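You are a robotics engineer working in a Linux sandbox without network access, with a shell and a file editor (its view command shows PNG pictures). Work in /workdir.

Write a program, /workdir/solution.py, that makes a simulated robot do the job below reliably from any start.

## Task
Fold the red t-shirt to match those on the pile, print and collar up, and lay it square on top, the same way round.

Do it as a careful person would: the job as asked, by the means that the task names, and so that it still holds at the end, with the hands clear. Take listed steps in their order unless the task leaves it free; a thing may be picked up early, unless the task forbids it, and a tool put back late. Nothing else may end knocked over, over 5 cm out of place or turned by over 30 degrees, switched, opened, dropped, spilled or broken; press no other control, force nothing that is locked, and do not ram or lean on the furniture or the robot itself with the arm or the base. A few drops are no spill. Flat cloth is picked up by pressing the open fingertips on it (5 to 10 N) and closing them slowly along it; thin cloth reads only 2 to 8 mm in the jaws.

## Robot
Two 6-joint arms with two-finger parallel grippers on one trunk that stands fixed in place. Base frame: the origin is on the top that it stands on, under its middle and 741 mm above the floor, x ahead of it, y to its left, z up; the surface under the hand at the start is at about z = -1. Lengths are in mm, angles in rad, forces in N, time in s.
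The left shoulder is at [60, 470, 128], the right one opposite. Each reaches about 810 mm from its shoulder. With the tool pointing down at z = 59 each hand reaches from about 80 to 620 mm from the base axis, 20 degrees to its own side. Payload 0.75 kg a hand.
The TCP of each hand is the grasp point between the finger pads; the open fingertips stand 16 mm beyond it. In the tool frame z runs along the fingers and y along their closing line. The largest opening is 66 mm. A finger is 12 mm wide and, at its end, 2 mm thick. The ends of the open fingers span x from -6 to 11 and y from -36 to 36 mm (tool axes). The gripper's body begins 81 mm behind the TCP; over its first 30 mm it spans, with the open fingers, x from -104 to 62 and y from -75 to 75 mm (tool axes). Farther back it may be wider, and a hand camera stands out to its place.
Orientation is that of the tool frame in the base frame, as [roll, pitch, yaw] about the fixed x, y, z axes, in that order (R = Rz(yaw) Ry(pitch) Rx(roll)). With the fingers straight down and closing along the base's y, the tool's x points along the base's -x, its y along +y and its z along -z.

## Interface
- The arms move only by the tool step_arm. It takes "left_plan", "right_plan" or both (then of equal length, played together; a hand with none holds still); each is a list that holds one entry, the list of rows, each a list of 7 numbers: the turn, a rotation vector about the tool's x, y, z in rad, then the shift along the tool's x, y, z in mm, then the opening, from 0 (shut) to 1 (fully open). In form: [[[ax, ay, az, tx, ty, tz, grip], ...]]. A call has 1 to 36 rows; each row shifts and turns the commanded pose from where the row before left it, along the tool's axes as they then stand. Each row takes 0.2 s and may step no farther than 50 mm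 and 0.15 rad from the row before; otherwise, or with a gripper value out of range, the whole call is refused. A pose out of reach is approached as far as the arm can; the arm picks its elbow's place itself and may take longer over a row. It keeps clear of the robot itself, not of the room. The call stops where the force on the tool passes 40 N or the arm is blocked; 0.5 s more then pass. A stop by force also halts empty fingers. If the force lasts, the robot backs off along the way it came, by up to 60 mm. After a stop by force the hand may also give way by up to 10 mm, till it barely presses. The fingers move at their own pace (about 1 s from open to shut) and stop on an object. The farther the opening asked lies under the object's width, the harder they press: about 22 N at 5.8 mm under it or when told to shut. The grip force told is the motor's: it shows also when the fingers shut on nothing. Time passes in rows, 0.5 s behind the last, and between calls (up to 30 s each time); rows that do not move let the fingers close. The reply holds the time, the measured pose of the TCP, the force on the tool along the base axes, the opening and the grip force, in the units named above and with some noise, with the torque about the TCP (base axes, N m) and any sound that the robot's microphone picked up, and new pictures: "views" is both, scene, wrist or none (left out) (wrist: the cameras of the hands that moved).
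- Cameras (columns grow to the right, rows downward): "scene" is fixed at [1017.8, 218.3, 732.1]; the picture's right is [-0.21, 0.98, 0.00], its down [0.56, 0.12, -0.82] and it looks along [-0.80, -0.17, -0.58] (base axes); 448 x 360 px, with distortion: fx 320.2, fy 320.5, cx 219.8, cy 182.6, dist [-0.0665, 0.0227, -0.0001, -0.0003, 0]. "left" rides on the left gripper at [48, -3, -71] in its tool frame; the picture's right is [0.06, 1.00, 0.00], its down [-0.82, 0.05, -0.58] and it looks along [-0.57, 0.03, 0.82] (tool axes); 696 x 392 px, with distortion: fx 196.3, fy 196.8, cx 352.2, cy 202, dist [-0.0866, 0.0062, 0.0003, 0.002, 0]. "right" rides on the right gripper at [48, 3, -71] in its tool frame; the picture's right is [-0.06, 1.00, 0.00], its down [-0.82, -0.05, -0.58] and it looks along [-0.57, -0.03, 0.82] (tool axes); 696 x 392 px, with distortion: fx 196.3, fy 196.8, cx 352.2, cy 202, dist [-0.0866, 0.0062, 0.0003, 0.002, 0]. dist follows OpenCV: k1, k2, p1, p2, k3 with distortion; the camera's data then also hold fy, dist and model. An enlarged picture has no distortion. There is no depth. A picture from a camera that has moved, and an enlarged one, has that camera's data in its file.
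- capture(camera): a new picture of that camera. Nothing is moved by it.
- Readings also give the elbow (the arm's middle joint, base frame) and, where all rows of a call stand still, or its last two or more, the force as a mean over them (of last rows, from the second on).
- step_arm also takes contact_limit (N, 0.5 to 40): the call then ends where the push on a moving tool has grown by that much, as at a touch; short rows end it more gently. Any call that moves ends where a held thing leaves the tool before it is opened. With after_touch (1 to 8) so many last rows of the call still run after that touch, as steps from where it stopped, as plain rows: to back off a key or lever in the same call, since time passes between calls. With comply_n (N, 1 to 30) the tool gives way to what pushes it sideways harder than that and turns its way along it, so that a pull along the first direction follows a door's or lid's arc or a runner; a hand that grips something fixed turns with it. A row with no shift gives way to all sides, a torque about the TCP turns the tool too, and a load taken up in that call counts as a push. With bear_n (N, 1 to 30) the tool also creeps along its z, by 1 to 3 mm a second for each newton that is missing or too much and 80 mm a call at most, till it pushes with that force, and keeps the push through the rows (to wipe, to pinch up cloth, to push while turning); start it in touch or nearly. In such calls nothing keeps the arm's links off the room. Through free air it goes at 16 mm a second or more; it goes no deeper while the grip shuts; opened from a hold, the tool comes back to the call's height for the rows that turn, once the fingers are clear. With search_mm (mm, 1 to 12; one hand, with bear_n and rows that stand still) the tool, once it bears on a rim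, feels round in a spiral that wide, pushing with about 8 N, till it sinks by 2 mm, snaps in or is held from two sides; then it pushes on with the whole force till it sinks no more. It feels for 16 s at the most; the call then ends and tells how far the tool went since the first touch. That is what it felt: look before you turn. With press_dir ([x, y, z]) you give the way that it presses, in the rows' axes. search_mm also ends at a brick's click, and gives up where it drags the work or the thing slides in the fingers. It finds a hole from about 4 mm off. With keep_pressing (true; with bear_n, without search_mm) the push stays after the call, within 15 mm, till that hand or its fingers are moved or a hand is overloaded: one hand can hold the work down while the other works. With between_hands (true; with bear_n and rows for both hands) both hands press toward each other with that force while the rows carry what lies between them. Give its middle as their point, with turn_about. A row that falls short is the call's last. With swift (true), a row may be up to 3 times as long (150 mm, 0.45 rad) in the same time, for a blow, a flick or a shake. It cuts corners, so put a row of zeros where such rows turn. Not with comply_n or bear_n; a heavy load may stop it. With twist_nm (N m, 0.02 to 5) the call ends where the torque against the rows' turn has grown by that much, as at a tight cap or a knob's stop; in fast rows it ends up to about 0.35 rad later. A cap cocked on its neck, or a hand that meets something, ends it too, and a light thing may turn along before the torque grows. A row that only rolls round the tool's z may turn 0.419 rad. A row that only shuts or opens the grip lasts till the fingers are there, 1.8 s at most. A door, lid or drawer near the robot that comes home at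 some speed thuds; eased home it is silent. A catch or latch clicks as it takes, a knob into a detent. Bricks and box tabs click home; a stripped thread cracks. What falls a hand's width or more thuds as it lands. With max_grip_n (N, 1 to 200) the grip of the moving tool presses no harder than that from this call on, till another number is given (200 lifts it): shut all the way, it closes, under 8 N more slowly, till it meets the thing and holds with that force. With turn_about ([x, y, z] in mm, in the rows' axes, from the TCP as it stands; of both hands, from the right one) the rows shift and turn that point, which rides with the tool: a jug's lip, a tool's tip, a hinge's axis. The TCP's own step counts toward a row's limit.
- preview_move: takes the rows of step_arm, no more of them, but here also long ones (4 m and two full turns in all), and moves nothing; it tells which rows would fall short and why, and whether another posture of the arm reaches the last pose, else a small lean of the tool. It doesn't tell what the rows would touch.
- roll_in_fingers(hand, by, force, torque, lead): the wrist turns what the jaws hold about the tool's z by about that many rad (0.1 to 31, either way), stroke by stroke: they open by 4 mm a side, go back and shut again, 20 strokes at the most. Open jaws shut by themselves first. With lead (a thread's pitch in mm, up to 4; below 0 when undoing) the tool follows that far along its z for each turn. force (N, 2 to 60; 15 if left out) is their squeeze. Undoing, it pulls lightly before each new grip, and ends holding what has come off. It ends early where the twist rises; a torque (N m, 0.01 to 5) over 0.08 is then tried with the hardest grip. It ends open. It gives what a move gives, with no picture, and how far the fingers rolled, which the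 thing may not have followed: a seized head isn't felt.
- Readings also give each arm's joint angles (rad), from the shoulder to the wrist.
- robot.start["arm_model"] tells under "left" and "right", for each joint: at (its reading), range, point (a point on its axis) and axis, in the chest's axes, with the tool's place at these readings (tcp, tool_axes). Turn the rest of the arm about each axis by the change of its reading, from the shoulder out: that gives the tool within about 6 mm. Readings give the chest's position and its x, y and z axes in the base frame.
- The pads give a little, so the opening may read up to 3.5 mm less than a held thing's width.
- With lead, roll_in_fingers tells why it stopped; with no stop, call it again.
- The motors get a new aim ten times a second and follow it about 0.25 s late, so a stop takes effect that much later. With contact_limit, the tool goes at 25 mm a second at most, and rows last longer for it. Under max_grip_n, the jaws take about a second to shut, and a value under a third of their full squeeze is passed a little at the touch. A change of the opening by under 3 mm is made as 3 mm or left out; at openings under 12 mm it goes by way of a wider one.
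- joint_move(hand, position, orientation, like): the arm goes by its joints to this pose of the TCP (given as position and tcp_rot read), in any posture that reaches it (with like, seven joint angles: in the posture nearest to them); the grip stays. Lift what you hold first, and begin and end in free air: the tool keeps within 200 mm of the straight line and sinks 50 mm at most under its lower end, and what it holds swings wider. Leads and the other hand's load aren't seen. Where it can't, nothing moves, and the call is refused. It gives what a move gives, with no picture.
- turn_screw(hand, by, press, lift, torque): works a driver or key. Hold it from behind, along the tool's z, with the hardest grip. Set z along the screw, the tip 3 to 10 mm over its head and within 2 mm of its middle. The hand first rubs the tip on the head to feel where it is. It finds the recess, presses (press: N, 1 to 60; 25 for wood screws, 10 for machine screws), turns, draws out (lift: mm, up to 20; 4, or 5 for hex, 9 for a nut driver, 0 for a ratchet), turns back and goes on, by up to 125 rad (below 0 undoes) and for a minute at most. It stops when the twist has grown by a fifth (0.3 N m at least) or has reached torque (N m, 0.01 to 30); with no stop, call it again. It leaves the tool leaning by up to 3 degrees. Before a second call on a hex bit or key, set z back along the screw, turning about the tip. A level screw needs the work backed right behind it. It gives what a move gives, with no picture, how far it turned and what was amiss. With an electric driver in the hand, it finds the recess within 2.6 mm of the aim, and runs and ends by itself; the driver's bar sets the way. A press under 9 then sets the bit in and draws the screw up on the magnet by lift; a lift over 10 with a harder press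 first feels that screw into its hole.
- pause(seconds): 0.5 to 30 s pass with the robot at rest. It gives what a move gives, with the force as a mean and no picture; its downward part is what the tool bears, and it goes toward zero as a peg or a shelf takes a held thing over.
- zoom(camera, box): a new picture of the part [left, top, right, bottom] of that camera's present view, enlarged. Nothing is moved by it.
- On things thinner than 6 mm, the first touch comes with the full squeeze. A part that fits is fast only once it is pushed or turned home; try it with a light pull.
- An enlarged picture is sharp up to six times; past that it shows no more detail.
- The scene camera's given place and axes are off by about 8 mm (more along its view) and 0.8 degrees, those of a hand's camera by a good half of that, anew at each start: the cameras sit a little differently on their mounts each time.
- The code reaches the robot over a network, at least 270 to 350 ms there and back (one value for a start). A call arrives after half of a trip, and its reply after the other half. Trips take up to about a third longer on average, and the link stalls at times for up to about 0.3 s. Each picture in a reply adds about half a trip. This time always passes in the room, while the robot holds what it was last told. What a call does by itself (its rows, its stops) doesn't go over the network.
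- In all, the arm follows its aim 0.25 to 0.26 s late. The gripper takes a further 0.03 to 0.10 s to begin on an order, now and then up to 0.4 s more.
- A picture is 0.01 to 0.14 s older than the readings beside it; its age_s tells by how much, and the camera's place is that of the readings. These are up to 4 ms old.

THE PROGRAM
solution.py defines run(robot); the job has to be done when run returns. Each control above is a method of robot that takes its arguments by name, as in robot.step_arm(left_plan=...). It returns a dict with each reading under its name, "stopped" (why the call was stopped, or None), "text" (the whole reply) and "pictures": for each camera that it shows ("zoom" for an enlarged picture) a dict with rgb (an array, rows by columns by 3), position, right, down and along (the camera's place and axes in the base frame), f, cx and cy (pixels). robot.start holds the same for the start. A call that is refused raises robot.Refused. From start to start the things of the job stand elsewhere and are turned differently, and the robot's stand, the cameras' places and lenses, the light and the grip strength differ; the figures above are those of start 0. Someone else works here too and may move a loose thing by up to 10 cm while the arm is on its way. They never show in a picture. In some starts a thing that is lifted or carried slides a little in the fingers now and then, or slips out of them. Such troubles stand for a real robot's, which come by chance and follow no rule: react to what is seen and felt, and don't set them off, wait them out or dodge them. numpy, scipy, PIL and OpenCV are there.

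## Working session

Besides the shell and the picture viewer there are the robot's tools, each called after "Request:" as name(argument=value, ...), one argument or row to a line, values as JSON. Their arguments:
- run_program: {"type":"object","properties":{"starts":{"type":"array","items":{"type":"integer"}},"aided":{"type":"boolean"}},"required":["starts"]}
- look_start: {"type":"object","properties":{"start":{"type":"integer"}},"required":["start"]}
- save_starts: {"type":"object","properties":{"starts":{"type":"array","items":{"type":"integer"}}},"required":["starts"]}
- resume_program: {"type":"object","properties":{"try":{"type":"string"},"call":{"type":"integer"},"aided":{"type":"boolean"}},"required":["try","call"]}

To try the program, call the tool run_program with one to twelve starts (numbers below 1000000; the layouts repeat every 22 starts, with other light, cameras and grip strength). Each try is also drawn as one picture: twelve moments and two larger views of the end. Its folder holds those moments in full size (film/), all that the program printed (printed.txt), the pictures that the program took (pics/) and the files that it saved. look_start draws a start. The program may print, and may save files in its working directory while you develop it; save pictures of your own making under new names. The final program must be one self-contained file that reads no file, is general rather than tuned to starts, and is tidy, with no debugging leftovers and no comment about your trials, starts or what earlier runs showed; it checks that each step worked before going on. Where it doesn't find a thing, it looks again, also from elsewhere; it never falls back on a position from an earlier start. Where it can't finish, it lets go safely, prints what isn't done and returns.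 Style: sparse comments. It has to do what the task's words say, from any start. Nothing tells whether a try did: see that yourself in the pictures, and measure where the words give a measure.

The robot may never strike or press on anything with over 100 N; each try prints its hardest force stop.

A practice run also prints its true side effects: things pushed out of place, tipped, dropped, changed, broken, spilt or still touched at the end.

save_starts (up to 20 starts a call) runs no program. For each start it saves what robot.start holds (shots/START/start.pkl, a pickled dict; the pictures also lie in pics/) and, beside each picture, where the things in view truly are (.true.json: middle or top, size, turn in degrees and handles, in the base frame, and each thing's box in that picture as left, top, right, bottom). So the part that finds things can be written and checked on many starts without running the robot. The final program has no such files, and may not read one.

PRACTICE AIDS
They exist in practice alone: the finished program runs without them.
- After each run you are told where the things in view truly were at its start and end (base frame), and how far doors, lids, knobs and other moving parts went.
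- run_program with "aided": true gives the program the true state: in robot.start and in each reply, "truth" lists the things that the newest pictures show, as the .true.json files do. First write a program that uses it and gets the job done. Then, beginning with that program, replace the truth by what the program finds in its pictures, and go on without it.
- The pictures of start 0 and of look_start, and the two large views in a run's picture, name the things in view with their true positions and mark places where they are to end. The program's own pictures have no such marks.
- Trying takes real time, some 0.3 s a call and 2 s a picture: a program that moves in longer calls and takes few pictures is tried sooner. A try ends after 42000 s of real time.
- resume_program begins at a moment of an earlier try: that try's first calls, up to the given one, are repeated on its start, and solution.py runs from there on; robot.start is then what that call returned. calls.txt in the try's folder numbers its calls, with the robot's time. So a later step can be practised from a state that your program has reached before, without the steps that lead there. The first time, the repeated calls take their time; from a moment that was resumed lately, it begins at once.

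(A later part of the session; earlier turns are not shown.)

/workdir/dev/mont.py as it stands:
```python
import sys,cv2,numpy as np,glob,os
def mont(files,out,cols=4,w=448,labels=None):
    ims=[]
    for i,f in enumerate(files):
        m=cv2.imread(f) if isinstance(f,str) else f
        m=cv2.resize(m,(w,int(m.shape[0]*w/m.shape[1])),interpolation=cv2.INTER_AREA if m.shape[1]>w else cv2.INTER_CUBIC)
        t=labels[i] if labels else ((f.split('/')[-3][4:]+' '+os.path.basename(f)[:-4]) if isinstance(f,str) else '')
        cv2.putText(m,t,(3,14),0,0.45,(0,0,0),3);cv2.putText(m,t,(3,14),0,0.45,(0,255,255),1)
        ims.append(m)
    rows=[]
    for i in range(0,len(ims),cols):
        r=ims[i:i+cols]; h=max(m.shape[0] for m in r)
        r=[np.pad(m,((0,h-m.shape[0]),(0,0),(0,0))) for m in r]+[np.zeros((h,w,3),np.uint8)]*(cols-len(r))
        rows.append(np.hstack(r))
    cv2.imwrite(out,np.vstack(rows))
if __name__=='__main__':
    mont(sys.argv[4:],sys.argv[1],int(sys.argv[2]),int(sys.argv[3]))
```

View /workdir/pics/a.png

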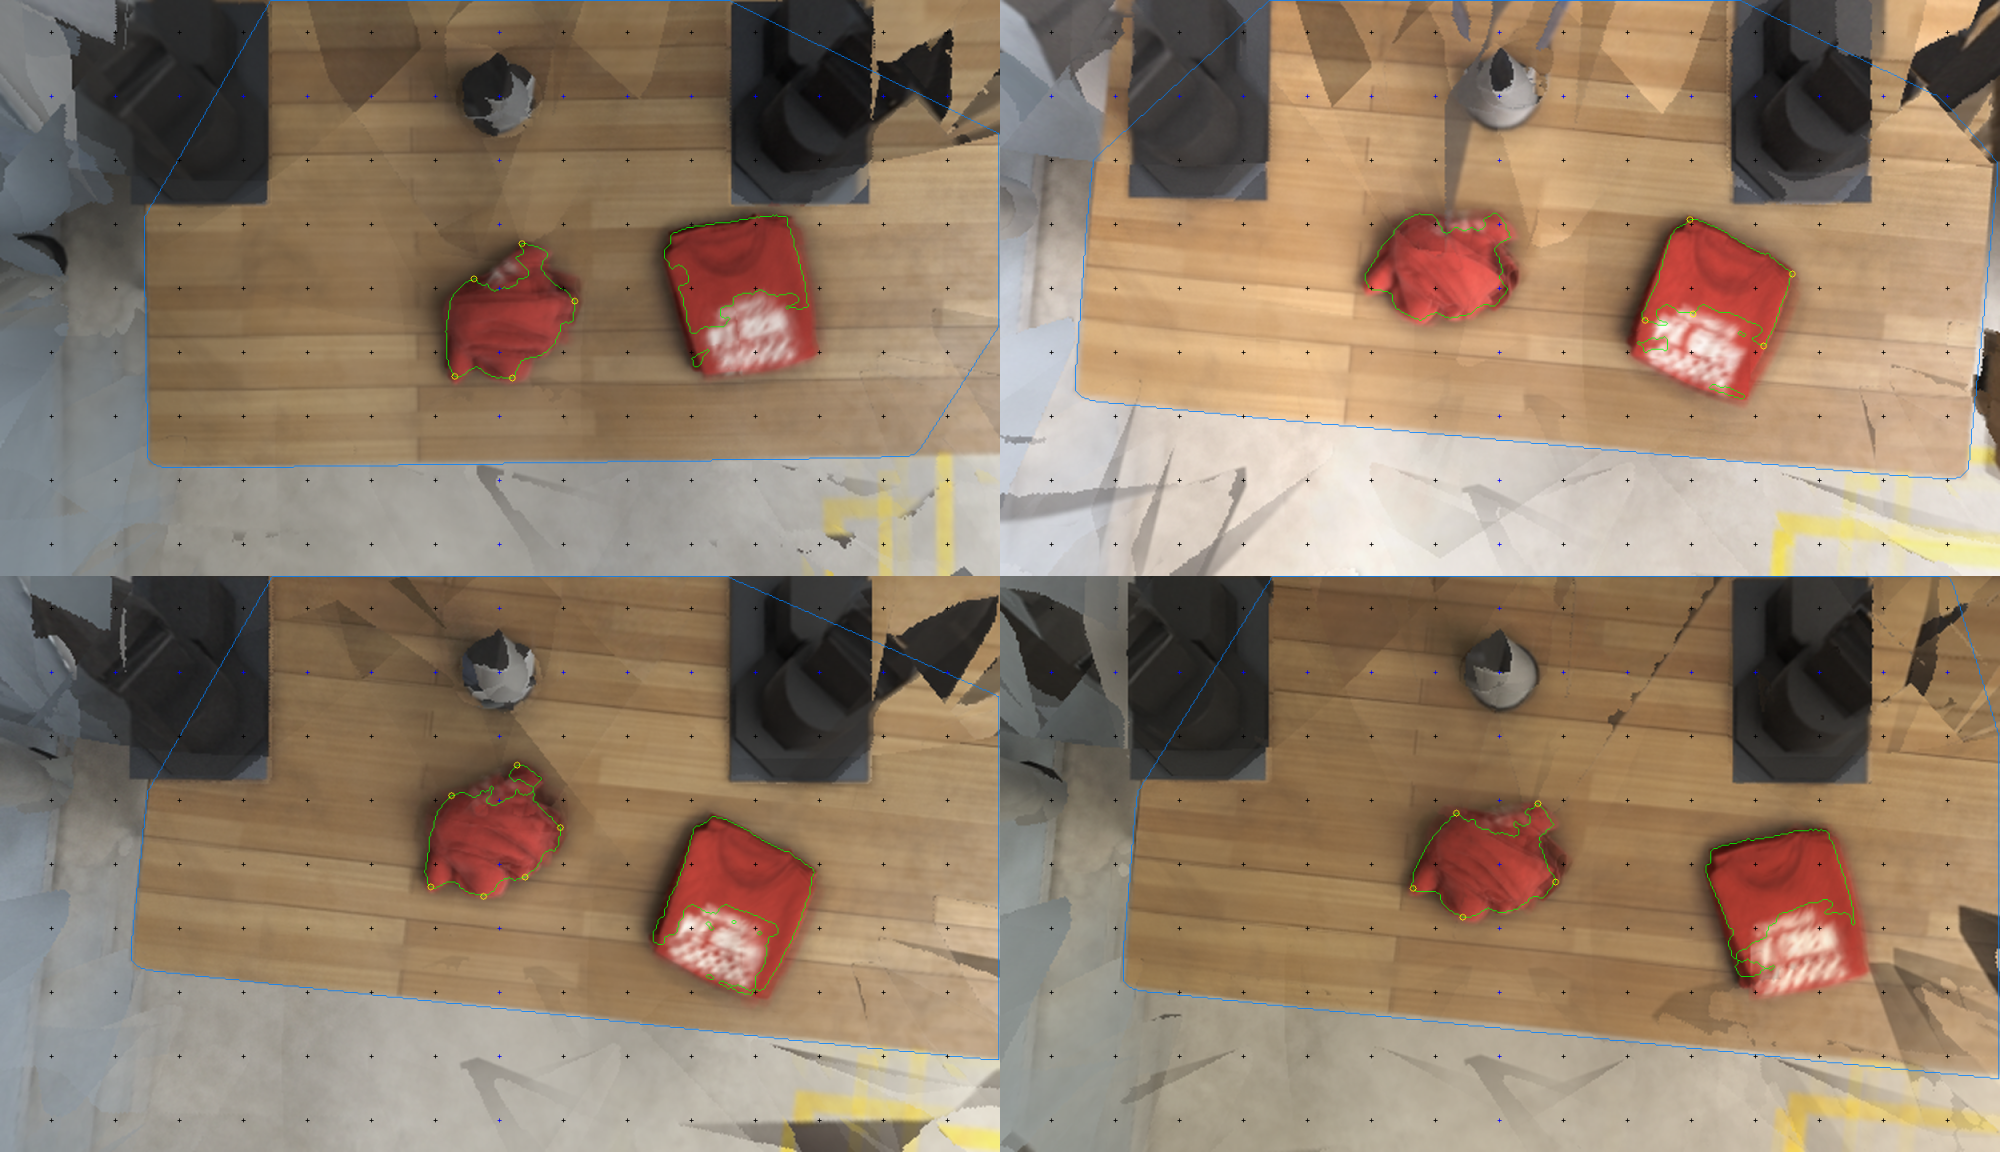

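```bash
cd /workdir; ls -la . src dev runs | head -120; wc -l src/*
```

```text
.:
total 44
drwxr-xr-x  8 agent agent 4096 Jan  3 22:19 .
drwxr-xr-x 22 root  root  4096 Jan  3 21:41 ..
drwxr-xr-x  2 agent agent 4096 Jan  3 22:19 dev
drwxr-xr-x  2 agent agent 4096 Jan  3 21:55 pics
drwxr-xr-x 16 agent agent 4096 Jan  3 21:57 runs
drwxr-xr-x 30 agent agent 4096 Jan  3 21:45 shots
-rw-r--r--  1 agent agent 9089 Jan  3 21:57 solution.py
drwxr-xr-x  2 agent agent 4096 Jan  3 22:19 src
drwxr-xr-x  3 agent agent 4096 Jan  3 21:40 start0

dev:
total 9328
drwxr-xr-x 2 agent agent    4096 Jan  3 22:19 .
drwxr-xr-x 8 agent agent    4096 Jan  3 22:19 ..
-rw-r--r-- 1 agent agent    5042 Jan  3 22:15 ba.py
-rw-r--r-- 1 agent agent    2934 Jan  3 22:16 ba2.py
-rw-r--r-- 1 agent agent 1241426 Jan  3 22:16 ba_006_start10.pkl
-rw-r--r-- 1 agent agent 1173832 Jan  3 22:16 ba_006_start15.pkl
-rw-r--r-- 1 agent agent 1093124 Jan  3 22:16 ba_006_start17.pkl
-rw-r--r-- 1 agent agent 1354065 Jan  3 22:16 ba_006_start2.pkl
-rw-r--r-- 1 agent agent 1061401 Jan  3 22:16 ba_006_start39.pkl
-rw-r--r-- 1 agent agent 1061607 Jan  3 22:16 ba_006_start54.pkl
-rw-r--r-- 1 agent agent 1260565 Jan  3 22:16 ba_006_start76.pkl
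-rw-r--r-- 1 agent agent 1239453 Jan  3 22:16 ba_006_start8.pkl
-rw-r--r-- 1 agent agent    1409 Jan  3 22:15 cam.py
-rw-r--r-- 1 agent agent    1327 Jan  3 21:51 e1.py
-rw-r--r-- 1 agent agent    2790 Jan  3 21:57 e2.py
-rw-r--r-- 1 agent agent    6299 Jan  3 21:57 lib0.py
-rw-r--r-- 1 agent agent     909 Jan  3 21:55 mont.py
-rw-r--r-- 1 agent agent    1180 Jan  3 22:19 t1.py

runs:
total 64
drwxr-xr-x 16 agent agent 4096 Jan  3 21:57 .
drwxr-xr-x  8 agent agent 4096 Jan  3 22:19 ..
drwxr-xr-x  3 agent agent 4096 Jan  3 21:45 003_start13
drwxr-xr-x  4 agent agent 4096 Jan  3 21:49 004_start0
drwxr-xr-x  4 agent agent 4096 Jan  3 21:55 005_start10
drwxr-xr-x  4 agent agent 4096 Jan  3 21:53 005_start17
drwxr-xr-x  4 agent agent 4096 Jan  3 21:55 005_start32
drwxr-xr-x  4 agent agent 4096 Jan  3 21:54 005_start8
drwxr-xr-x  4 agent agent 4096 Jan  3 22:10 006_start10
drwxr-xr-x  4 agent agent 4096 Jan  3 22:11 006_start15
drwxr-xr-x  4 agent agent 4096 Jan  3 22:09 006_start17
drwxr-xr-x  4 agent agent 4096 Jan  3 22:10 006_start2
drwxr-xr-x  4 agent agent 4096 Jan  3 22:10 006_start39
drwxr-xr-x  4 agent agent 4096 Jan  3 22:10 006_start54
drwxr-xr-x  4 agent agent 4096 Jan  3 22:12 006_start76
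drwxr-xr-x  4 agent agent 4096 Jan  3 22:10 006_start8

src:
total 40
drwxr-xr-x 2 agent agent  4096 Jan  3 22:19 .
drwxr-xr-x 8 agent agent  4096 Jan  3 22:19 ..
-rw-r--r-- 1 agent agent 10556 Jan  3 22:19 a_arm.py
-rw-r--r-- 1 agent agent 13421 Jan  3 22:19 b_see.py
-rw-r--r-- 1 agent agent  3814 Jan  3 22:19 z_dbg.py
  250 src/a_arm.py
  269 src/b_see.py
  100 src/z_dbg.py
  619 total
```

```bash
cd /workdir; cat src/a_arm.py
```

```text
"""Spread a crumpled t-shirt, fold it like those on the pile and lay it on top of them.

Lengths are in mm and angles in rad, in the base frame. A hand's state is the array
[x, y, z, yaw, lean x, lean y, opening]: the fingers point down, turned by yaw, then tipped toward lean.
"""
import itertools

import cv2
import numpy as np
from scipy import ndimage
from scipy.optimize import minimize
from scipy.spatial.transform import Rotation

HANDS = ("left", "right")
SIDE = {"left": 1, "right": -1}
SHOULDER = {h: np.array([60.0, 470.0 * SIDE[h], 128.0]) for h in HANDS}
UPPER_ARM, FOREARM, HAND, CRANK = 305.9, 300.0, 200.0, 0.196
STRETCHED = 598.0
JOINT_MIN = np.array([-3.0, -1.75, 0.08, -2.9, 0.2, -2.98])
JOINT_MAX = np.array([3.0, 1.2, 3.05, 2.9, 2.14, 2.98])
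FINGERTIP, JAWS = 16.0, 66.0
DOWN = np.diag([-1.0, 1.0, -1.0])
HAND_BALLS = np.array([[0, 25, -10, 18], [0, -25, -10, 18], [0, 35, -55, 28], [0, -35, -55, 28],
                       [0, 50, -100, 32], [0, -50, -100, 32], [36, 0, -100, 30], [-72, 0, -105, 38],
                       [0, 0, -150, 45], [0, 0, -200, 42]], float)
POLE_BALLS = np.array([[0, 0, 20, 58]] + [[0, 0, z, 40 if z < 130 else 25] for z in range(70, 900, 30)], float)


class Setback(Exception):
    """A step did not work, and the shirt has to be looked at again."""


def wrap(angle):
    return (angle + np.pi) % (2 * np.pi) - np.pi


def heading(angle):
    return np.array([np.cos(angle), np.sin(angle)])


def angle_of(v):
    return np.arctan2(v[1], v[0])


def unit(v):
    return v / max(np.linalg.norm(v), 1e-9)


def rot_y(a):
    return np.array([[np.cos(a), 0, np.sin(a)], [0, 1, 0], [-np.sin(a), 0, np.cos(a)]])


def rot_z(a):
    return np.array([[np.cos(a), -np.sin(a), 0], [np.sin(a), np.cos(a), 0], [0, 0, 1]])


# ---------------------------------------------------------------- arm geometry

def lean_matrix(lean):
    turn = rot_z(angle_of(lean))
    return turn @ rot_y(-np.hypot(*lean)) @ turn.T


def tool_axes(state):
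    return lean_matrix(state[4:6]) @ rot_z(state[3]) @ DOWN


def bearing(hand, point):
    return angle_of(np.asarray(point[:2]) - SHOULDER[hand][:2])


def state_of(hand, point, axes, opening):
    lean = unit(axes[:2, 2]) * np.arccos(np.clip(-axes[2, 2], -1, 1))
    ahead = bearing(hand, point)
    yaw = ahead + wrap(angle_of((lean_matrix(lean).T @ axes @ DOWN)[:, 0]) - ahead)
    return np.array([*point, yaw, *lean, opening])


def forward(hand, q):
    """A point on each joint's axis, those axes, the TCP and the tool's axes."""
    waist = rot_z(q[0])
    fore = waist @ rot_y(q[1] + q[2])
    tool = fore @ rot_z(q[3]) @ rot_y(q[4])
    elbow = SHOULDER[hand] + UPPER_ARM * (waist @ rot_y(q[1] + CRANK))[:, 2]
    wrist = elbow + FOREARM * fore[:, 2]
    points = np.array([SHOULDER[hand], SHOULDER[hand], elbow, wrist, wrist, wrist])
    axes = np.array([waist[:, 2], waist[:, 1], waist[:, 1], fore[:, 2], tool[:, 1], tool[:, 2]])
    return points, axes, wrist + HAND * tool[:, 2], tool @ rot_z(q[5])


def inverse(hand, state, spare=0.0):
    """Joint angles for a state, or None. With spare = 1 they keep a little way from all limits."""
    tool = tool_axes(state)
    wrist = state[:3] - HAND * tool[:, 2] - SHOULDER[hand]
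    span = np.linalg.norm(wrist)
    if not 90 < span < STRETCHED - 8 * spare or np.hypot(*wrist[:2]) < 50:
        return None
    line = np.arccos(wrist[2] / span)
    upper = line - np.arccos((UPPER_ARM ** 2 + span ** 2 - FOREARM ** 2) / (2 * UPPER_ARM * span))
    fore = line + np.arccos((FOREARM ** 2 + span ** 2 - UPPER_ARM ** 2) / (2 * FOREARM * span))
    m = (rot_z(angle_of(wrist)) @ rot_y(fore)).T @ tool
    q = np.array([angle_of(wrist), upper - CRANK, fore - upper + CRANK, angle_of(m[:, 2]),
                  np.arccos(np.clip(m[2, 2], -1, 1)), np.arctan2(m[2, 1], -m[2, 0])])
    return q if np.all((q > JOINT_MIN + 0.04 * spare) & (q < JOINT_MAX - 0.04 * spare)) else None


def reaching(hand, point, yaw, opening):
    """The state at a point that leans away from the shoulder as little as the arm allows."""
    ahead = bearing(hand, point)
    yaw = ahead + np.clip(yaw - ahead, -2.8, 2.8)
    for lean in np.arange(0, 1.8, 0.04):
        state = np.array([*point, yaw, *(lean * heading(ahead)), opening])
        if inverse(hand, state, 1) is not None:
            return state
    raise Setback(f"the {hand} hand cannot reach {np.round(point)}")


def shifted(state, by=(0, 0, 0), opening=None):
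    return np.array([*(state[:3] + by), *state[3:6], state[6] if opening is None else opening])


def gap(a, b):
    return (np.linalg.norm(a[:, None, :3] - b[:, :3], axis=2) - a[:, None, 3] - b[:, 3]).min()


def arm_balls(hand, state):
    """Balls that cover the hand and forearm, or None if they are out of reach or touch the robot or table."""
    q = inverse(hand, state)
    if q is None:
        return None
    joints = forward(hand, q)[0]
    tool = np.c_[state[:3] + HAND_BALLS[:, :3] @ tool_axes(state).T, HAND_BALLS[:, 3]]
    balls = np.r_[tool, np.c_[np.linspace(joints[2], joints[3], 8)[:-1], np.full(7, 38)]]
    own = np.r_[np.c_[np.linspace(joints[1], joints[2], 6), [55, 35, 30, 30, 30, 35]],
                [[*SHOULDER[hand][:2], 35, 85]]]
    clear = min(gap(balls, POLE_BALLS), gap(tool, own), (tool[4:, 2] - tool[4:, 3]).min())
    return balls if clear > 5 else None


def apart(states, room=12):
    balls = [arm_balls(h, s) for h, s in states.items()]
    return all(b is not None for b in balls) and (len(balls) < 2 or gap(*balls) > room)


def joint_readings(hand, reply):
    mirror = -SIDE[hand]
    return np.delete(reply[hand + "_joint angles"], 2) * [mirror, 1, 1, mirror, 1, mirror]


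def read_pose(hand, reply):
    return np.array(reply[hand + "_position"], float), Rotation.from_euler("xyz", reply[hand + "_tcp_rot"]).as_matrix()


def joint_effect(hand, q, point):
    """Shift of a point on the tool, and turn of the tool, for a small turn of each joint (6 x 6)."""
    points, axes = forward(hand, q)[:2]
    return np.c_[np.cross(axes, point - points), axes].T


class Arms:
    """Moves the hands through true states, allowing for the joints' zero offsets."""

    def __init__(self, robot):
        self.robot = robot
        self.reply = robot.start
        self.offsets = {h: np.zeros(6) for h in HANDS}
        self.aim, self.state = {}, {}
        for h in HANDS:
            self.restart(h, min(self.width(h) / JAWS, 1.0))

    def width(self, hand):
        return self.reply[hand + "_gripper_width"]

    def true_state(self, hand, pose, opening):
        error = joint_effect(hand, joint_readings(hand, self.reply), pose[0]) @ self.offsets[hand]
        return state_of(hand, pose[0] + error[:3], Rotation.from_rotvec(error[3:]).as_matrix() @ pose[1], opening)

    def measured(self, hand):
        return self.true_state(hand, read_pose(hand, self.reply), self.state[hand][6])

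    def restart(self, hand, opening):
        self.aim[hand] = read_pose(hand, self.reply)
        self.state[hand] = self.true_state(hand, self.aim[hand], opening)

    def set_offsets(self, offsets):
        self.offsets = offsets
        self.state = {h: self.true_state(h, self.aim[h], self.state[h][6]) for h in HANDS}

    def path(self, stops, step=46.0, turn=0.135, start=None):
        """States of both hands, row by row. A stop may give its own "step" or its least number of "rows"."""
        rows = [dict(start or self.state)]
        for stop in stops:
            first = rows[-1]
            change = {h: stop.get(h, first[h]) - first[h] for h in HANDS}
            need = [max(np.linalg.norm(d[:3]) / stop.get("step", step), self.swing(first[h], d) / turn)
                    for h, d in change.items()]
            count = max(int(np.ceil(max(need))), stop.get("rows", 1))
            rows += [{h: first[h] + change[h] * (i + 1) / count for h in HANDS} for i in range(count)]
        return rows[1:]

    @staticmethod
    def swing(state, change):
        axes = np.array([tool_axes(state + change * k) for k in np.linspace(0, 1, 7)])
        return 6 * Rotation.from_matrix(axes[:-1].transpose(0, 2, 1) @ axes[1:]).magnitude().max()

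    def is_free(self, stops, start=None, room=12):
        return all(apart(row, room) for row in self.path(stops, start=start))

    def command(self, hand, state):
        q = inverse(hand, state)
        error = joint_effect(hand, joint_readings(hand, self.reply) if q is None else q, state[:3]) @ self.offsets[hand]
        return state[:3] - error[:3], Rotation.from_rotvec(-error[3:]).as_matrix() @ tool_axes(state)

    def run(self, stops, **options):
        """Plays the stops, and returns why the robot ended them early, or None."""
        hands = [h for h in HANDS if any(h in stop for stop in stops)]
        rows = self.path(stops, 140.0, 0.4) if options.get("swift") else self.path(stops)
        for first in range(0, len(rows), 36):
            plans = {h + "_plan": [[]] for h in hands}
            aim = dict(self.aim)
            for row in rows[first:first + 36]:
                for h in hands:
                    (p0, r0), (p1, r1) = aim[h], self.command(h, row[h])
                    numbers = [*Rotation.from_matrix(r0.T @ r1).as_rotvec(), *(r0.T @ (p1 - p0)), np.clip(row[h][6], 0, 1)]
                    plans[h + "_plan"][0].append([float(n) for n in numbers])
                    aim[h] = p1, r1
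            more = {"views": "none"} if first + 36 < len(rows) else {}
            self.reply = self.robot.step_arm(**plans, **{**options, **more})
            self.aim, self.state = aim, dict(row)
            dbg_move(self, hands, len(rows))  #D
            why = self.reply["stopped"] or ("out of reach" if "out of reach" in self.reply["text"] else None)
            if why:
                for h in hands:
                    self.restart(h, min(self.width(h) / JAWS, 1.0) if self.width(h) > 18 else 0.0)
                return why
        return None

    def move(self, *stops, **options):
        why = self.run(stops, **options)
        if why:
            raise Setback(f"a move ended early: {why}")

    def travel(self, goal, **options):
        """Takes empty hands to their goals by the first of a few simple routes that is free."""
        single = [{h: s} for h, s in goal.items()]
        back = {h: reaching(h, [300, 330 * SIDE[h], 260], s[3], s[6]) for h, s in goal.items()}
        routes = [[goal], single, single[::-1]] + [[{**goal, h: s}, goal] for h, s in back.items()] + [[back, goal]]
        self.move(*next((r for r in routes if self.is_free(r)), routes[-1]), **options)
```

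```bash
cd /workdir; cat src/b_see.py; cat src/z_dbg.py; cat dev/t1.py
```

```text
# ---------------------------------------------------------------- pictures

CELL = 2.5
CORNER = np.array([-150.0, -780.0])
GRID = CORNER + CELL * np.stack(np.indices((360, 625)), axis=-1)


def disc(radius):
    size = 2 * int(round(radius / CELL)) + 1
    return cv2.getStructuringElement(cv2.MORPH_ELLIPSE, (size, size))


def morph(mask, operation, radius):
    return cv2.morphologyEx(mask.astype(np.uint8), operation, disc(radius)) > 0


def sample(image, points):
    """Values of a map of the table at points."""
    cells = np.moveaxis((np.atleast_2d(points) - CORNER) / CELL, -1, 0)
    return ndimage.map_coordinates(np.asarray(image, np.float32), cells, order=1, mode="nearest")


def depth_in(mask):
    """Distance to the mask's border: above zero inside, below zero outside."""
    inner, outer = (cv2.distanceTransform(m.astype(np.uint8), cv2.DIST_L2, 5) for m in (mask, ~mask))
    return CELL * np.where(mask, inner - 0.5, 0.5 - outer)


def blobs(mask, least_area):
    labels, count = ndimage.label(mask)
    areas = np.bincount(labels.ravel(), minlength=count + 1)[1:] * CELL ** 2
    return [labels == i + 1 for i in np.argsort(-areas) if areas[i] > least_area]


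def outline(mask):
    contours = cv2.findContours(mask.astype(np.uint8), cv2.RETR_EXTERNAL, cv2.CHAIN_APPROX_NONE)[0]
    return CORNER + CELL * max(contours, key=len)[:, 0, ::-1]


class View:
    """One picture, sorted into kinds of pixels, with the camera's place."""

    def __init__(self, camera, reply):
        self.data = data = reply["pictures"][camera]
        self.camera = camera
        self.given = np.array(data["position"], float), np.stack([data[k] for k in ("right", "down", "along")], axis=1)
        self.position, self.axes = self.given

        # How the camera's pose depends on the 30 errors: joints and camera mount of each hand, scene camera.
        self.effect = np.zeros((6, 30))
        if camera in HANDS:
            first = 12 * HANDS.index(camera)
            self.effect[:, first:first + 6] = joint_effect(camera, joint_readings(camera, reply), self.position)
            self.effect[:, first + 6:first + 12] = np.kron(np.eye(2), read_pose(camera, reply)[1])
        else:
            self.effect[:, 24:] = np.eye(6)

        rgb = np.asarray(data["rgb"], np.float32)
        red, green, blue = cv2.split(np.log(cv2.GaussianBlur(rgb, (0, 0), 0.8) + 8))
        redness = red - green - 0.6 * (green - blue)
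        self.grey = np.log(rgb.mean(axis=2) + 5)
        self.green = green
        self.cloth = (redness > 0.33) & (red > np.log(42))
        warm = cv2.GaussianBlur(red - blue, (0, 0), 1.3) > 0.25
        self.wood = morph(warm & (abs(redness - 0.03) < 0.15) & (red > np.log(55)), cv2.MORPH_CLOSE, CELL)
        dark = morph((red < np.log(85)) & (red - blue < 0.22), cv2.MORPH_OPEN, CELL)
        self.clear = ~morph(dark, cv2.MORPH_DILATE, 3 * CELL)

    def correct(self, errors):
        change = self.effect @ errors
        self.position = self.given[0] + change[:3]
        self.axes = Rotation.from_rotvec(change[3:]).as_matrix() @ self.given[1]
        return self

    def pixels(self, points):
        local = (points - self.position) @ self.axes
        x, y = (local[..., i] / np.maximum(local[..., 2], 1e-3) for i in (0, 1))
        k1, k2, p1, p2, k3 = self.data["dist"]
        r2 = np.minimum(x * x + y * y, 9)
        scale = 1 + r2 * (k1 + r2 * (k2 + r2 * k3))
        u = self.data["cx"] + self.data["f"] * (x * scale + 2 * p1 * x * y + p2 * (r2 + 2 * x * x))
        v = self.data["cy"] + self.data["fy"] * (y * scale + 2 * p2 * x * y + p1 * (r2 + 2 * y * y))
        return [np.where(r2 < 9, w, -99).astype(np.float32) for w in (u, v)]

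    def from_above(self, height, *layers):
        """Layers of the picture as maps of a level plane, and last how steeply each cell is seen."""
        points = np.dstack([GRID, np.full(GRID.shape[:2], height)])
        u, v = self.pixels(points)
        steep = (self.position[2] - height) / np.linalg.norm(points - self.position, axis=2)
        return [cv2.remap(layer.astype(np.float32), u, v, cv2.INTER_LINEAR) for layer in layers] + [steep]


# ---------------------------------------------------------------- calibration on the table's grain

def grain(view, height):
    grey, wood, steep = view.from_above(height, view.grey, morph(view.wood, cv2.MORPH_ERODE, 2 * CELL))
    seen = morph((wood > 0.99) & (steep > 0.5), cv2.MORPH_ERODE, 8).astype(np.float32)
    fine, coarse = (cv2.GaussianBlur(grey * seen, (0, 0), s) / (cv2.GaussianBlur(seen, (0, 0), s) + 1e-6)
                    for s in (0.8, 5))
    return np.clip(fine - coarse, -0.12, 0.12) * seen, seen


def match_grain(one, other, search, half=16):
    """Yields a place in one map, the same place in the other, and a weight matrix for their difference."""
    shared = cv2.blur(one[1] * other[1], (2 * half, 2 * half))[half:-half:20, half:-half:20]
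    padded = np.pad(other[0], search)
    for i, j in 20 * np.argwhere(shared > 0.8):
        size = 2 * (half + search)
        score = cv2.matchTemplate(padded[i:i + size, j:j + size], one[0][i:i + 2 * half, j:j + 2 * half],
                                  cv2.TM_CCORR_NORMED)
        a, b = np.unravel_index(score.argmax(), score.shape)
        if not 0.5 < score[a, b] < 0.999 or min(a, b) < 1 or max(a, b) >= 2 * search:
            continue
        s = score[a - 1:a + 2, b - 1:b + 2].astype(float)
        mixed = (s[0, 2] + s[2, 0] - s[0, 0] - s[2, 2]) / 4
        curve = np.array([[2 * s[1, 1] - s[0, 1] - s[2, 1], mixed], [mixed, 2 * s[1, 1] - s[1, 0] - s[1, 2]]])
        if np.linalg.eigvalsh(curve)[0] > 2e-3:
            fine = np.linalg.solve(curve, [(s[2, 1] - s[0, 1]) / 2, (s[1, 2] - s[1, 0]) / 2]).clip(-1, 1)
            place = GRID[i + half, j + half]
            yield place, place + CELL * (fine + [a, b] - search), np.linalg.cholesky(curve / (1.05 - s[1, 1])).T


def ground_points(views, index, rays, height):
    """Where rays meet the table, and how that changes with the 30 errors and the table's height."""
    origin = np.array([v.position for v in views])[index]
    way = np.einsum("nij,nj->ni", np.array([v.axes for v in views])[index], rays)
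    way *= ((height - origin[:, 2]) / way[:, 2])[:, None]
    shift = np.dstack([np.tile(np.eye(2), (len(way), 1, 1)), -way[:, :2] / way[:, 2:]])
    turn = shift @ np.stack([np.cross(e, way) for e in np.eye(3)], axis=-1)
    slope = np.dstack([shift, turn]) @ np.array([v.effect for v in views])[index]
    return (origin + way)[:, :2], np.dstack([slope, -shift[:, :, 2]])


def calibrate(views):
    """The errors of joints and cameras, and the table's height, with which all views of the grain agree."""
    spread = np.array(([0.02] * 3 + [0.035] * 3 + [3.5] * 3 + [0.006] * 3) * 2 + [8] * 3 + [0.012] * 3 + [4.0])
    expected = np.r_[np.zeros(30), -4.0]
    x = expected.copy()
    for search, tolerances in ((22, (30, 20, 10, 10, 5, 5, 3, 3, 2)), (9, (4, 3, 2, 1, 1)), (4, (1, 1, 0.7, 0.7))):
        maps = [grain(v, x[30]) for v in views]
        found = [(a, b, (np.r_[p, x[30]] - views[a].position) @ views[a].axes,
                  (np.r_[q, x[30]] - views[b].position) @ views[b].axes, weight)
                 for a, b in itertools.combinations(range(len(views)), 2)
                 for p, q, weight in match_grain(maps[a], maps[b], search)]
        if len(found) < 100:
            break
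        a, b, rays_a, rays_b, weights = (np.array(column) for column in zip(*found))
        for tolerance in tolerances:
            (p, dp), (q, dq) = ground_points(views, a, rays_a, x[30]), ground_points(views, b, rays_b, x[30])
            miss = np.einsum("nij,nj->ni", weights, p - q)
            trust = 0.15 / np.sqrt(1 + (miss ** 2).sum(axis=1) / tolerance ** 2)
            slope = (weights @ (dp - dq) * trust[:, None, None]).reshape(-1, 31)
            x -= np.linalg.solve(slope.T @ slope + np.diag(spread ** -2),
                                 slope.T @ (miss * trust[:, None]).ravel() + (x - expected) / spread ** 2)
            for v in views:
                v.correct(x[:30])
        dbg("calibration", len(found), np.percentile(np.linalg.norm(p - q, axis=1), [25, 50, 75]).round(1), x[30].round(1))  #D
    return x[:30], x[30]


# ---------------------------------------------------------------- what lies on the table

def cloth_map(views, height):
    """Cells of a level plane that no view shows to be free of cloth, and those of them that show the print."""
    red, bare, white, seen = (np.zeros(GRID.shape[:2], np.float32) for _ in range(4))
    for v in views:
        whole = ndimage.binary_fill_holes(morph(v.cloth, cv2.MORPH_CLOSE, CELL))
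        pale = ~v.cloth & (v.green > np.median(v.green[v.cloth]) + 0.75) if v.cloth.any() else v.cloth
        inside, ink, clear, steep = v.from_above(height, whole, whole & pale, v.clear)
        weight = (clear > 0.99) * np.clip((steep - 0.35) / 0.3, 0, 1)
        red += weight * (inside > 0.5)
        bare += weight * (inside <= 0.5)
        white += weight * ink
        seen += weight
    cloth = morph((red > 0.2) & (bare < 0.7) & (bare < 0.5 * red), cv2.MORPH_OPEN, CELL)
    cloth = ndimage.binary_fill_holes(morph(cloth, cv2.MORPH_CLOSE, 2 * CELL))
    return cloth, cloth & (white > 0.4 * seen)


def table_map(views, height):
    """Distance of each cell from the table's edge."""
    votes = np.zeros(GRID.shape[:2], np.float32)
    for v in views:
        if v.camera in HANDS:
            top, clear, steep = v.from_above(height, v.wood | v.cloth, v.clear)
            votes += (clear > 0.99) * (steep > 0.45) * steep ** 2 * (2 * top - 1)
    tops = blobs(morph(votes > 0, cv2.MORPH_OPEN, 25), 100000)
    if not tops:
        raise Setback("the table is not in view")
    hull = cv2.convexHull(np.argwhere(tops[0])[:, ::-1].astype(np.int32))
    return depth_in(cv2.fillConvexPoly(np.zeros(votes.shape, np.uint8), hull, 1) > 0)


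class Box:
    """A rectangle on the table. Its "up" points to the collar; own coordinates are (across, up)."""

    def __init__(self, centre, angle, width=0.0, length=0.0):
        self.centre, self.angle, self.width, self.length = np.array(centre, float), angle, width, length
        self.up, self.across = heading(angle), heading(angle - np.pi / 2)

    def place(self, own):
        return self.centre + np.asarray(own) @ [self.across, self.up]

    def own(self, points):
        return (points - self.centre) @ np.transpose([self.across, self.up])

    def distance(self, points):
        beyond = abs(self.own(points)) - [self.width / 2, self.length / 2]
        return np.linalg.norm(np.maximum(beyond, 0), axis=-1) + np.minimum(beyond.max(axis=-1), 0)


def fit_box(mask, rough_angle):
    """The rectangle whose sides run along most of a mask's outline."""
    edge = outline(mask)
    best = None
    for angle in rough_angle + np.radians(np.arange(-40, 41)):
        frame = Box(edge.mean(axis=0), angle)
        own = frame.own(edge)
        bounds = np.percentile(own, [10, 90], axis=0).ravel()
        values = own[:, [0, 1, 0, 1]]
        for _ in range(2):
            nearest = abs(values - bounds).argmin(axis=1)
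            bounds = np.array([np.median(values[nearest == k, k]) if (nearest == k).any() else bounds[k] for k in range(4)])
        cost = np.log1p((abs(values - bounds).min(axis=1) / 6) ** 2).mean()
        if best is None or cost < best[0]:
            best = cost, Box(frame.place((bounds[:2] + bounds[2:]) / 2), angle, *(bounds[2:] - bounds[:2] + CELL))
    return best[1]


def print_height(views, region, table):
    """The height at which the views agree best on the pattern inside a region."""
    def agreement(height):
        patterns = []
        for v in views:
            u, w = v.pixels(np.c_[GRID[region], np.full(region.sum(), height)][None, :30000])
            if cv2.remap(v.clear.astype(np.float32), u, w, cv2.INTER_LINEAR).mean() > 0.95:
                patterns.append(cv2.remap(v.green, u, w, cv2.INTER_LINEAR)[0])
        return np.corrcoef(patterns)[np.triu_indices(len(patterns), 1)].mean() if len(patterns) > 1 else -1
    return max(table + np.arange(4, 100, 2), key=agreement)


def folded_top(views, blob, table):
    """The top face of what lies folded in a blob, with its height and print, or None if it shows no print."""
    near = morph(blob, cv2.MORPH_DILATE, 15)
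    height = print_height(views, depth_in(blob) > 0.3 * depth_in(blob).max(), table)
    ink = cloth_map(views, height)[1] & near
    faces = blobs(cloth_map(views, height - 6)[0] & near, 15000)
    if ink.sum() * CELL ** 2 < 3000 or not faces:
        return None
    middle = GRID[ink].mean(axis=0)
    box = fit_box(faces[0], angle_of(GRID[faces[0]].mean(axis=0) - middle))
    box.height, box.mask, box.ink = height, faces[0], ink
    return box


def tips(mask):
    """Corners that stick out of a mask, as (point, outward direction, share of a disc there that is cloth)."""
    edge = outline(mask)
    kernel = disc(45).astype(np.float32)
    share = sample(cv2.filter2D(mask.astype(np.float32), -1, kernel / kernel.sum()), edge)
    inside = GRID[mask]
    found = []
    for i in np.argsort(share):
        if share[i] < 0.42 and all(np.linalg.norm(edge[i] - t[0]) > 70 for t in found):
            near = inside[np.linalg.norm(inside - edge[i], axis=1) < 45]
            found.append((edge[i], unit(edge[i] - near.mean(axis=0)), share[i]))
    return found




# ======================= development only
import os, pickle, time, traceback, inspect
_log, _t0, _n, _vf = [], time.time(), [0], [None]
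np.set_printoptions(suppress=True, linewidth=200)


def dbg(*a):
    if _vf[0] is None:
        print(*a)
    else:
        print(*a, file=_vf[0], flush=True)


def dbg_move(arms, hands, n):
    o = arms.reply
    known = ("t:", "left_", "right_", "chest", "left joints allow", "right joints allow")
    who = [f.function for f in inspect.stack(0)[2:6] if f.function not in ("move", "travel", "run")][:2]
    dbg(f"[{_n[0]}] {'<'.join(who)} t={o['t']} real={time.time() - _t0:.0f} rows={n}", o["stopped"] or "",
        *[l for l in o["text"].split("\n") if not l.startswith(known)],
        *[f"| {h[0]} {arms.state[h][:3].round().astype(int)} e{(arms.measured(h) - arms.state[h])[:3].round().astype(int)} F{np.round(o[h + '_force']).astype(int)} w{o[h + '_gripper_width']}" for h in hands])


def truth(name="red t-shirt"):
    for n, what, kw, o in _log[::-1]:
        for x in o.get("truth", []):
            if x["name"] == name:
                return x


def mosaic(views, height):
    acc, ws = np.zeros(GRID.shape[:2] + (3,)), np.zeros(GRID.shape[:2])
    for v in views:
        rgb, clear, one, steep = v.from_above(height, v.data["rgb"], v.clear, np.ones_like(v.grey))
        w = ((clear > .99) + 1e-4 * (one > .99)) * np.clip(steep, 0, 1) ** 14
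        acc += rgb * w[..., None]; ws += w
    return (acc / (ws[..., None] + 1e-30)).astype(np.uint8)[..., ::-1].copy()


def dbg_map(name, views, height, masks=(), lines=(), points=()):
    im = cv2.resize(mosaic(views, height), None, fx=2, fy=2, interpolation=cv2.INTER_CUBIC)
    px = lambda p: np.round(((np.asarray(p)[..., :2] - CORNER) / CELL * 2 + .5)[..., ::-1]).astype(np.int32)
    for m, col in zip(masks, [(0, 255, 0), (255, 128, 0), (255, 255, 255)]):
        cs = cv2.findContours(m.astype(np.uint8), cv2.RETR_LIST, cv2.CHAIN_APPROX_NONE)[0]
        cv2.polylines(im, [c * 2 for c in cs], True, col, 1)
    for l in lines:
        if isinstance(l, Box):
            l = l.place(np.array([[0, 1], [1, 1], [1, -1], [-1, -1], [-1, 1], [0, 1], [0, .7]]) * [l.width / 2, l.length / 2])
        cv2.polylines(im, [px(l)], True, (255, 255, 0), 1)
    for p in points:
        cv2.circle(im, tuple(map(int, px(p))), 4, (0, 255, 255), 1)
    for x in range(-100, 750, 100):
        for y in range(-700, 750, 100):
            cv2.drawMarker(im, tuple(map(int, px([x, y]))), (0, 0, 0) if x and y else (255, 0, 0), cv2.MARKER_CROSS, 5, 1)
    if _vf[0] is not None:
        cv2.imwrite(f"m{_n[0]:03d}_{name}.jpg", im)
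    return im


class _Spy:
    def __init__(self, robot):
        self.robot, self.start = robot, robot.start
        self.keep("start", {}, robot.start)

    def keep(self, what, kw, o):
        o = dict(o)
        o["pictures"] = {c: {**{k: v for k, v in p.items() if k != "rgb"}, "jpg": cv2.imencode(".png", p["rgb"][..., ::-1])[1]} for c, p in o.get("pictures", {}).items()}
        _log.append((_n[0], what, kw, o))
        with open("log.pkl", "ab") as f:
            pickle.dump(_log[-1], f)

    def __getattr__(self, what):
        if what == "Refused":
            return self.robot.Refused
        def call(**kw):
            _n[0] += 1
            o = getattr(self.robot, what)(**kw)
            self.keep(what, kw, o)
            return o
        return call


def dbg_keep(name, value):
    if _vf[0] is not None:
        with open("log.pkl", "ab") as f:
            pickle.dump((_n[0], name, value, {}), f)


_run = globals().get("run")


def run(robot):
    _vf[0] = open("verbose.txt", "w")
    try:
        (globals().get("experiment") or _run)(_Spy(robot))
    except Exception:
        dbg(traceback.format_exc())
        raise
    print(f"real {time.time() - _t0:.0f} s")
import sys; sys.path.insert(0,'/workdir/dev')
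exec(open('/workdir/src/a_arm.py').read()+open('/workdir/src/b_see.py').read()+open('/workdir/src/z_dbg.py').read())
from cam import load
from mont import mont
ims=[]
for s in (54,17,8,2):
    L=load(f'006_start{s}')
    V=[View(c,L[i][1]) for i in (1,8,9,12,15,17,19,20,21,22) for c in L[i][1]['pictures'] if c!='scene' or i==1]
    t=time.time(); err,z=calibrate(V); print('time',time.time()-t, 'true z',L[0][1]['truth'][0]['centre'][2]-30)
    tab=table_map(V,z); cl,ink=cloth_map(V,z+8); bl=blobs(cl,5000)
    boxes=[folded_top(V,b,z) for b in bl]; print('time',time.time()-t)
    pts=[]
    for b,m in zip(boxes,bl):
        if b: print(b.centre.round(),np.degrees(b.angle).round(),round(b.width),round(b.length),b.height,b.ink.sum()*CELL**2,b.own(GRID[b.ink].mean(0)).round(), [(t['centre'],t['yaw'],t['foot_top_z']) for t in L[1][1]['truth'] if 'folded' in t['name']][:1])
        else: T=tips(m); pts=[t[0] for t in T]; print([(t[0].round().tolist(),round(float(t[2]),2)) for t in T])
    ims.append(dbg_map('',V,z+8,[cl,tab>0]+[b.mask for b in boxes if b],[b for b in boxes if b],pts))
mont(ims,'/workdir/pics/a.png',2,1000)
```

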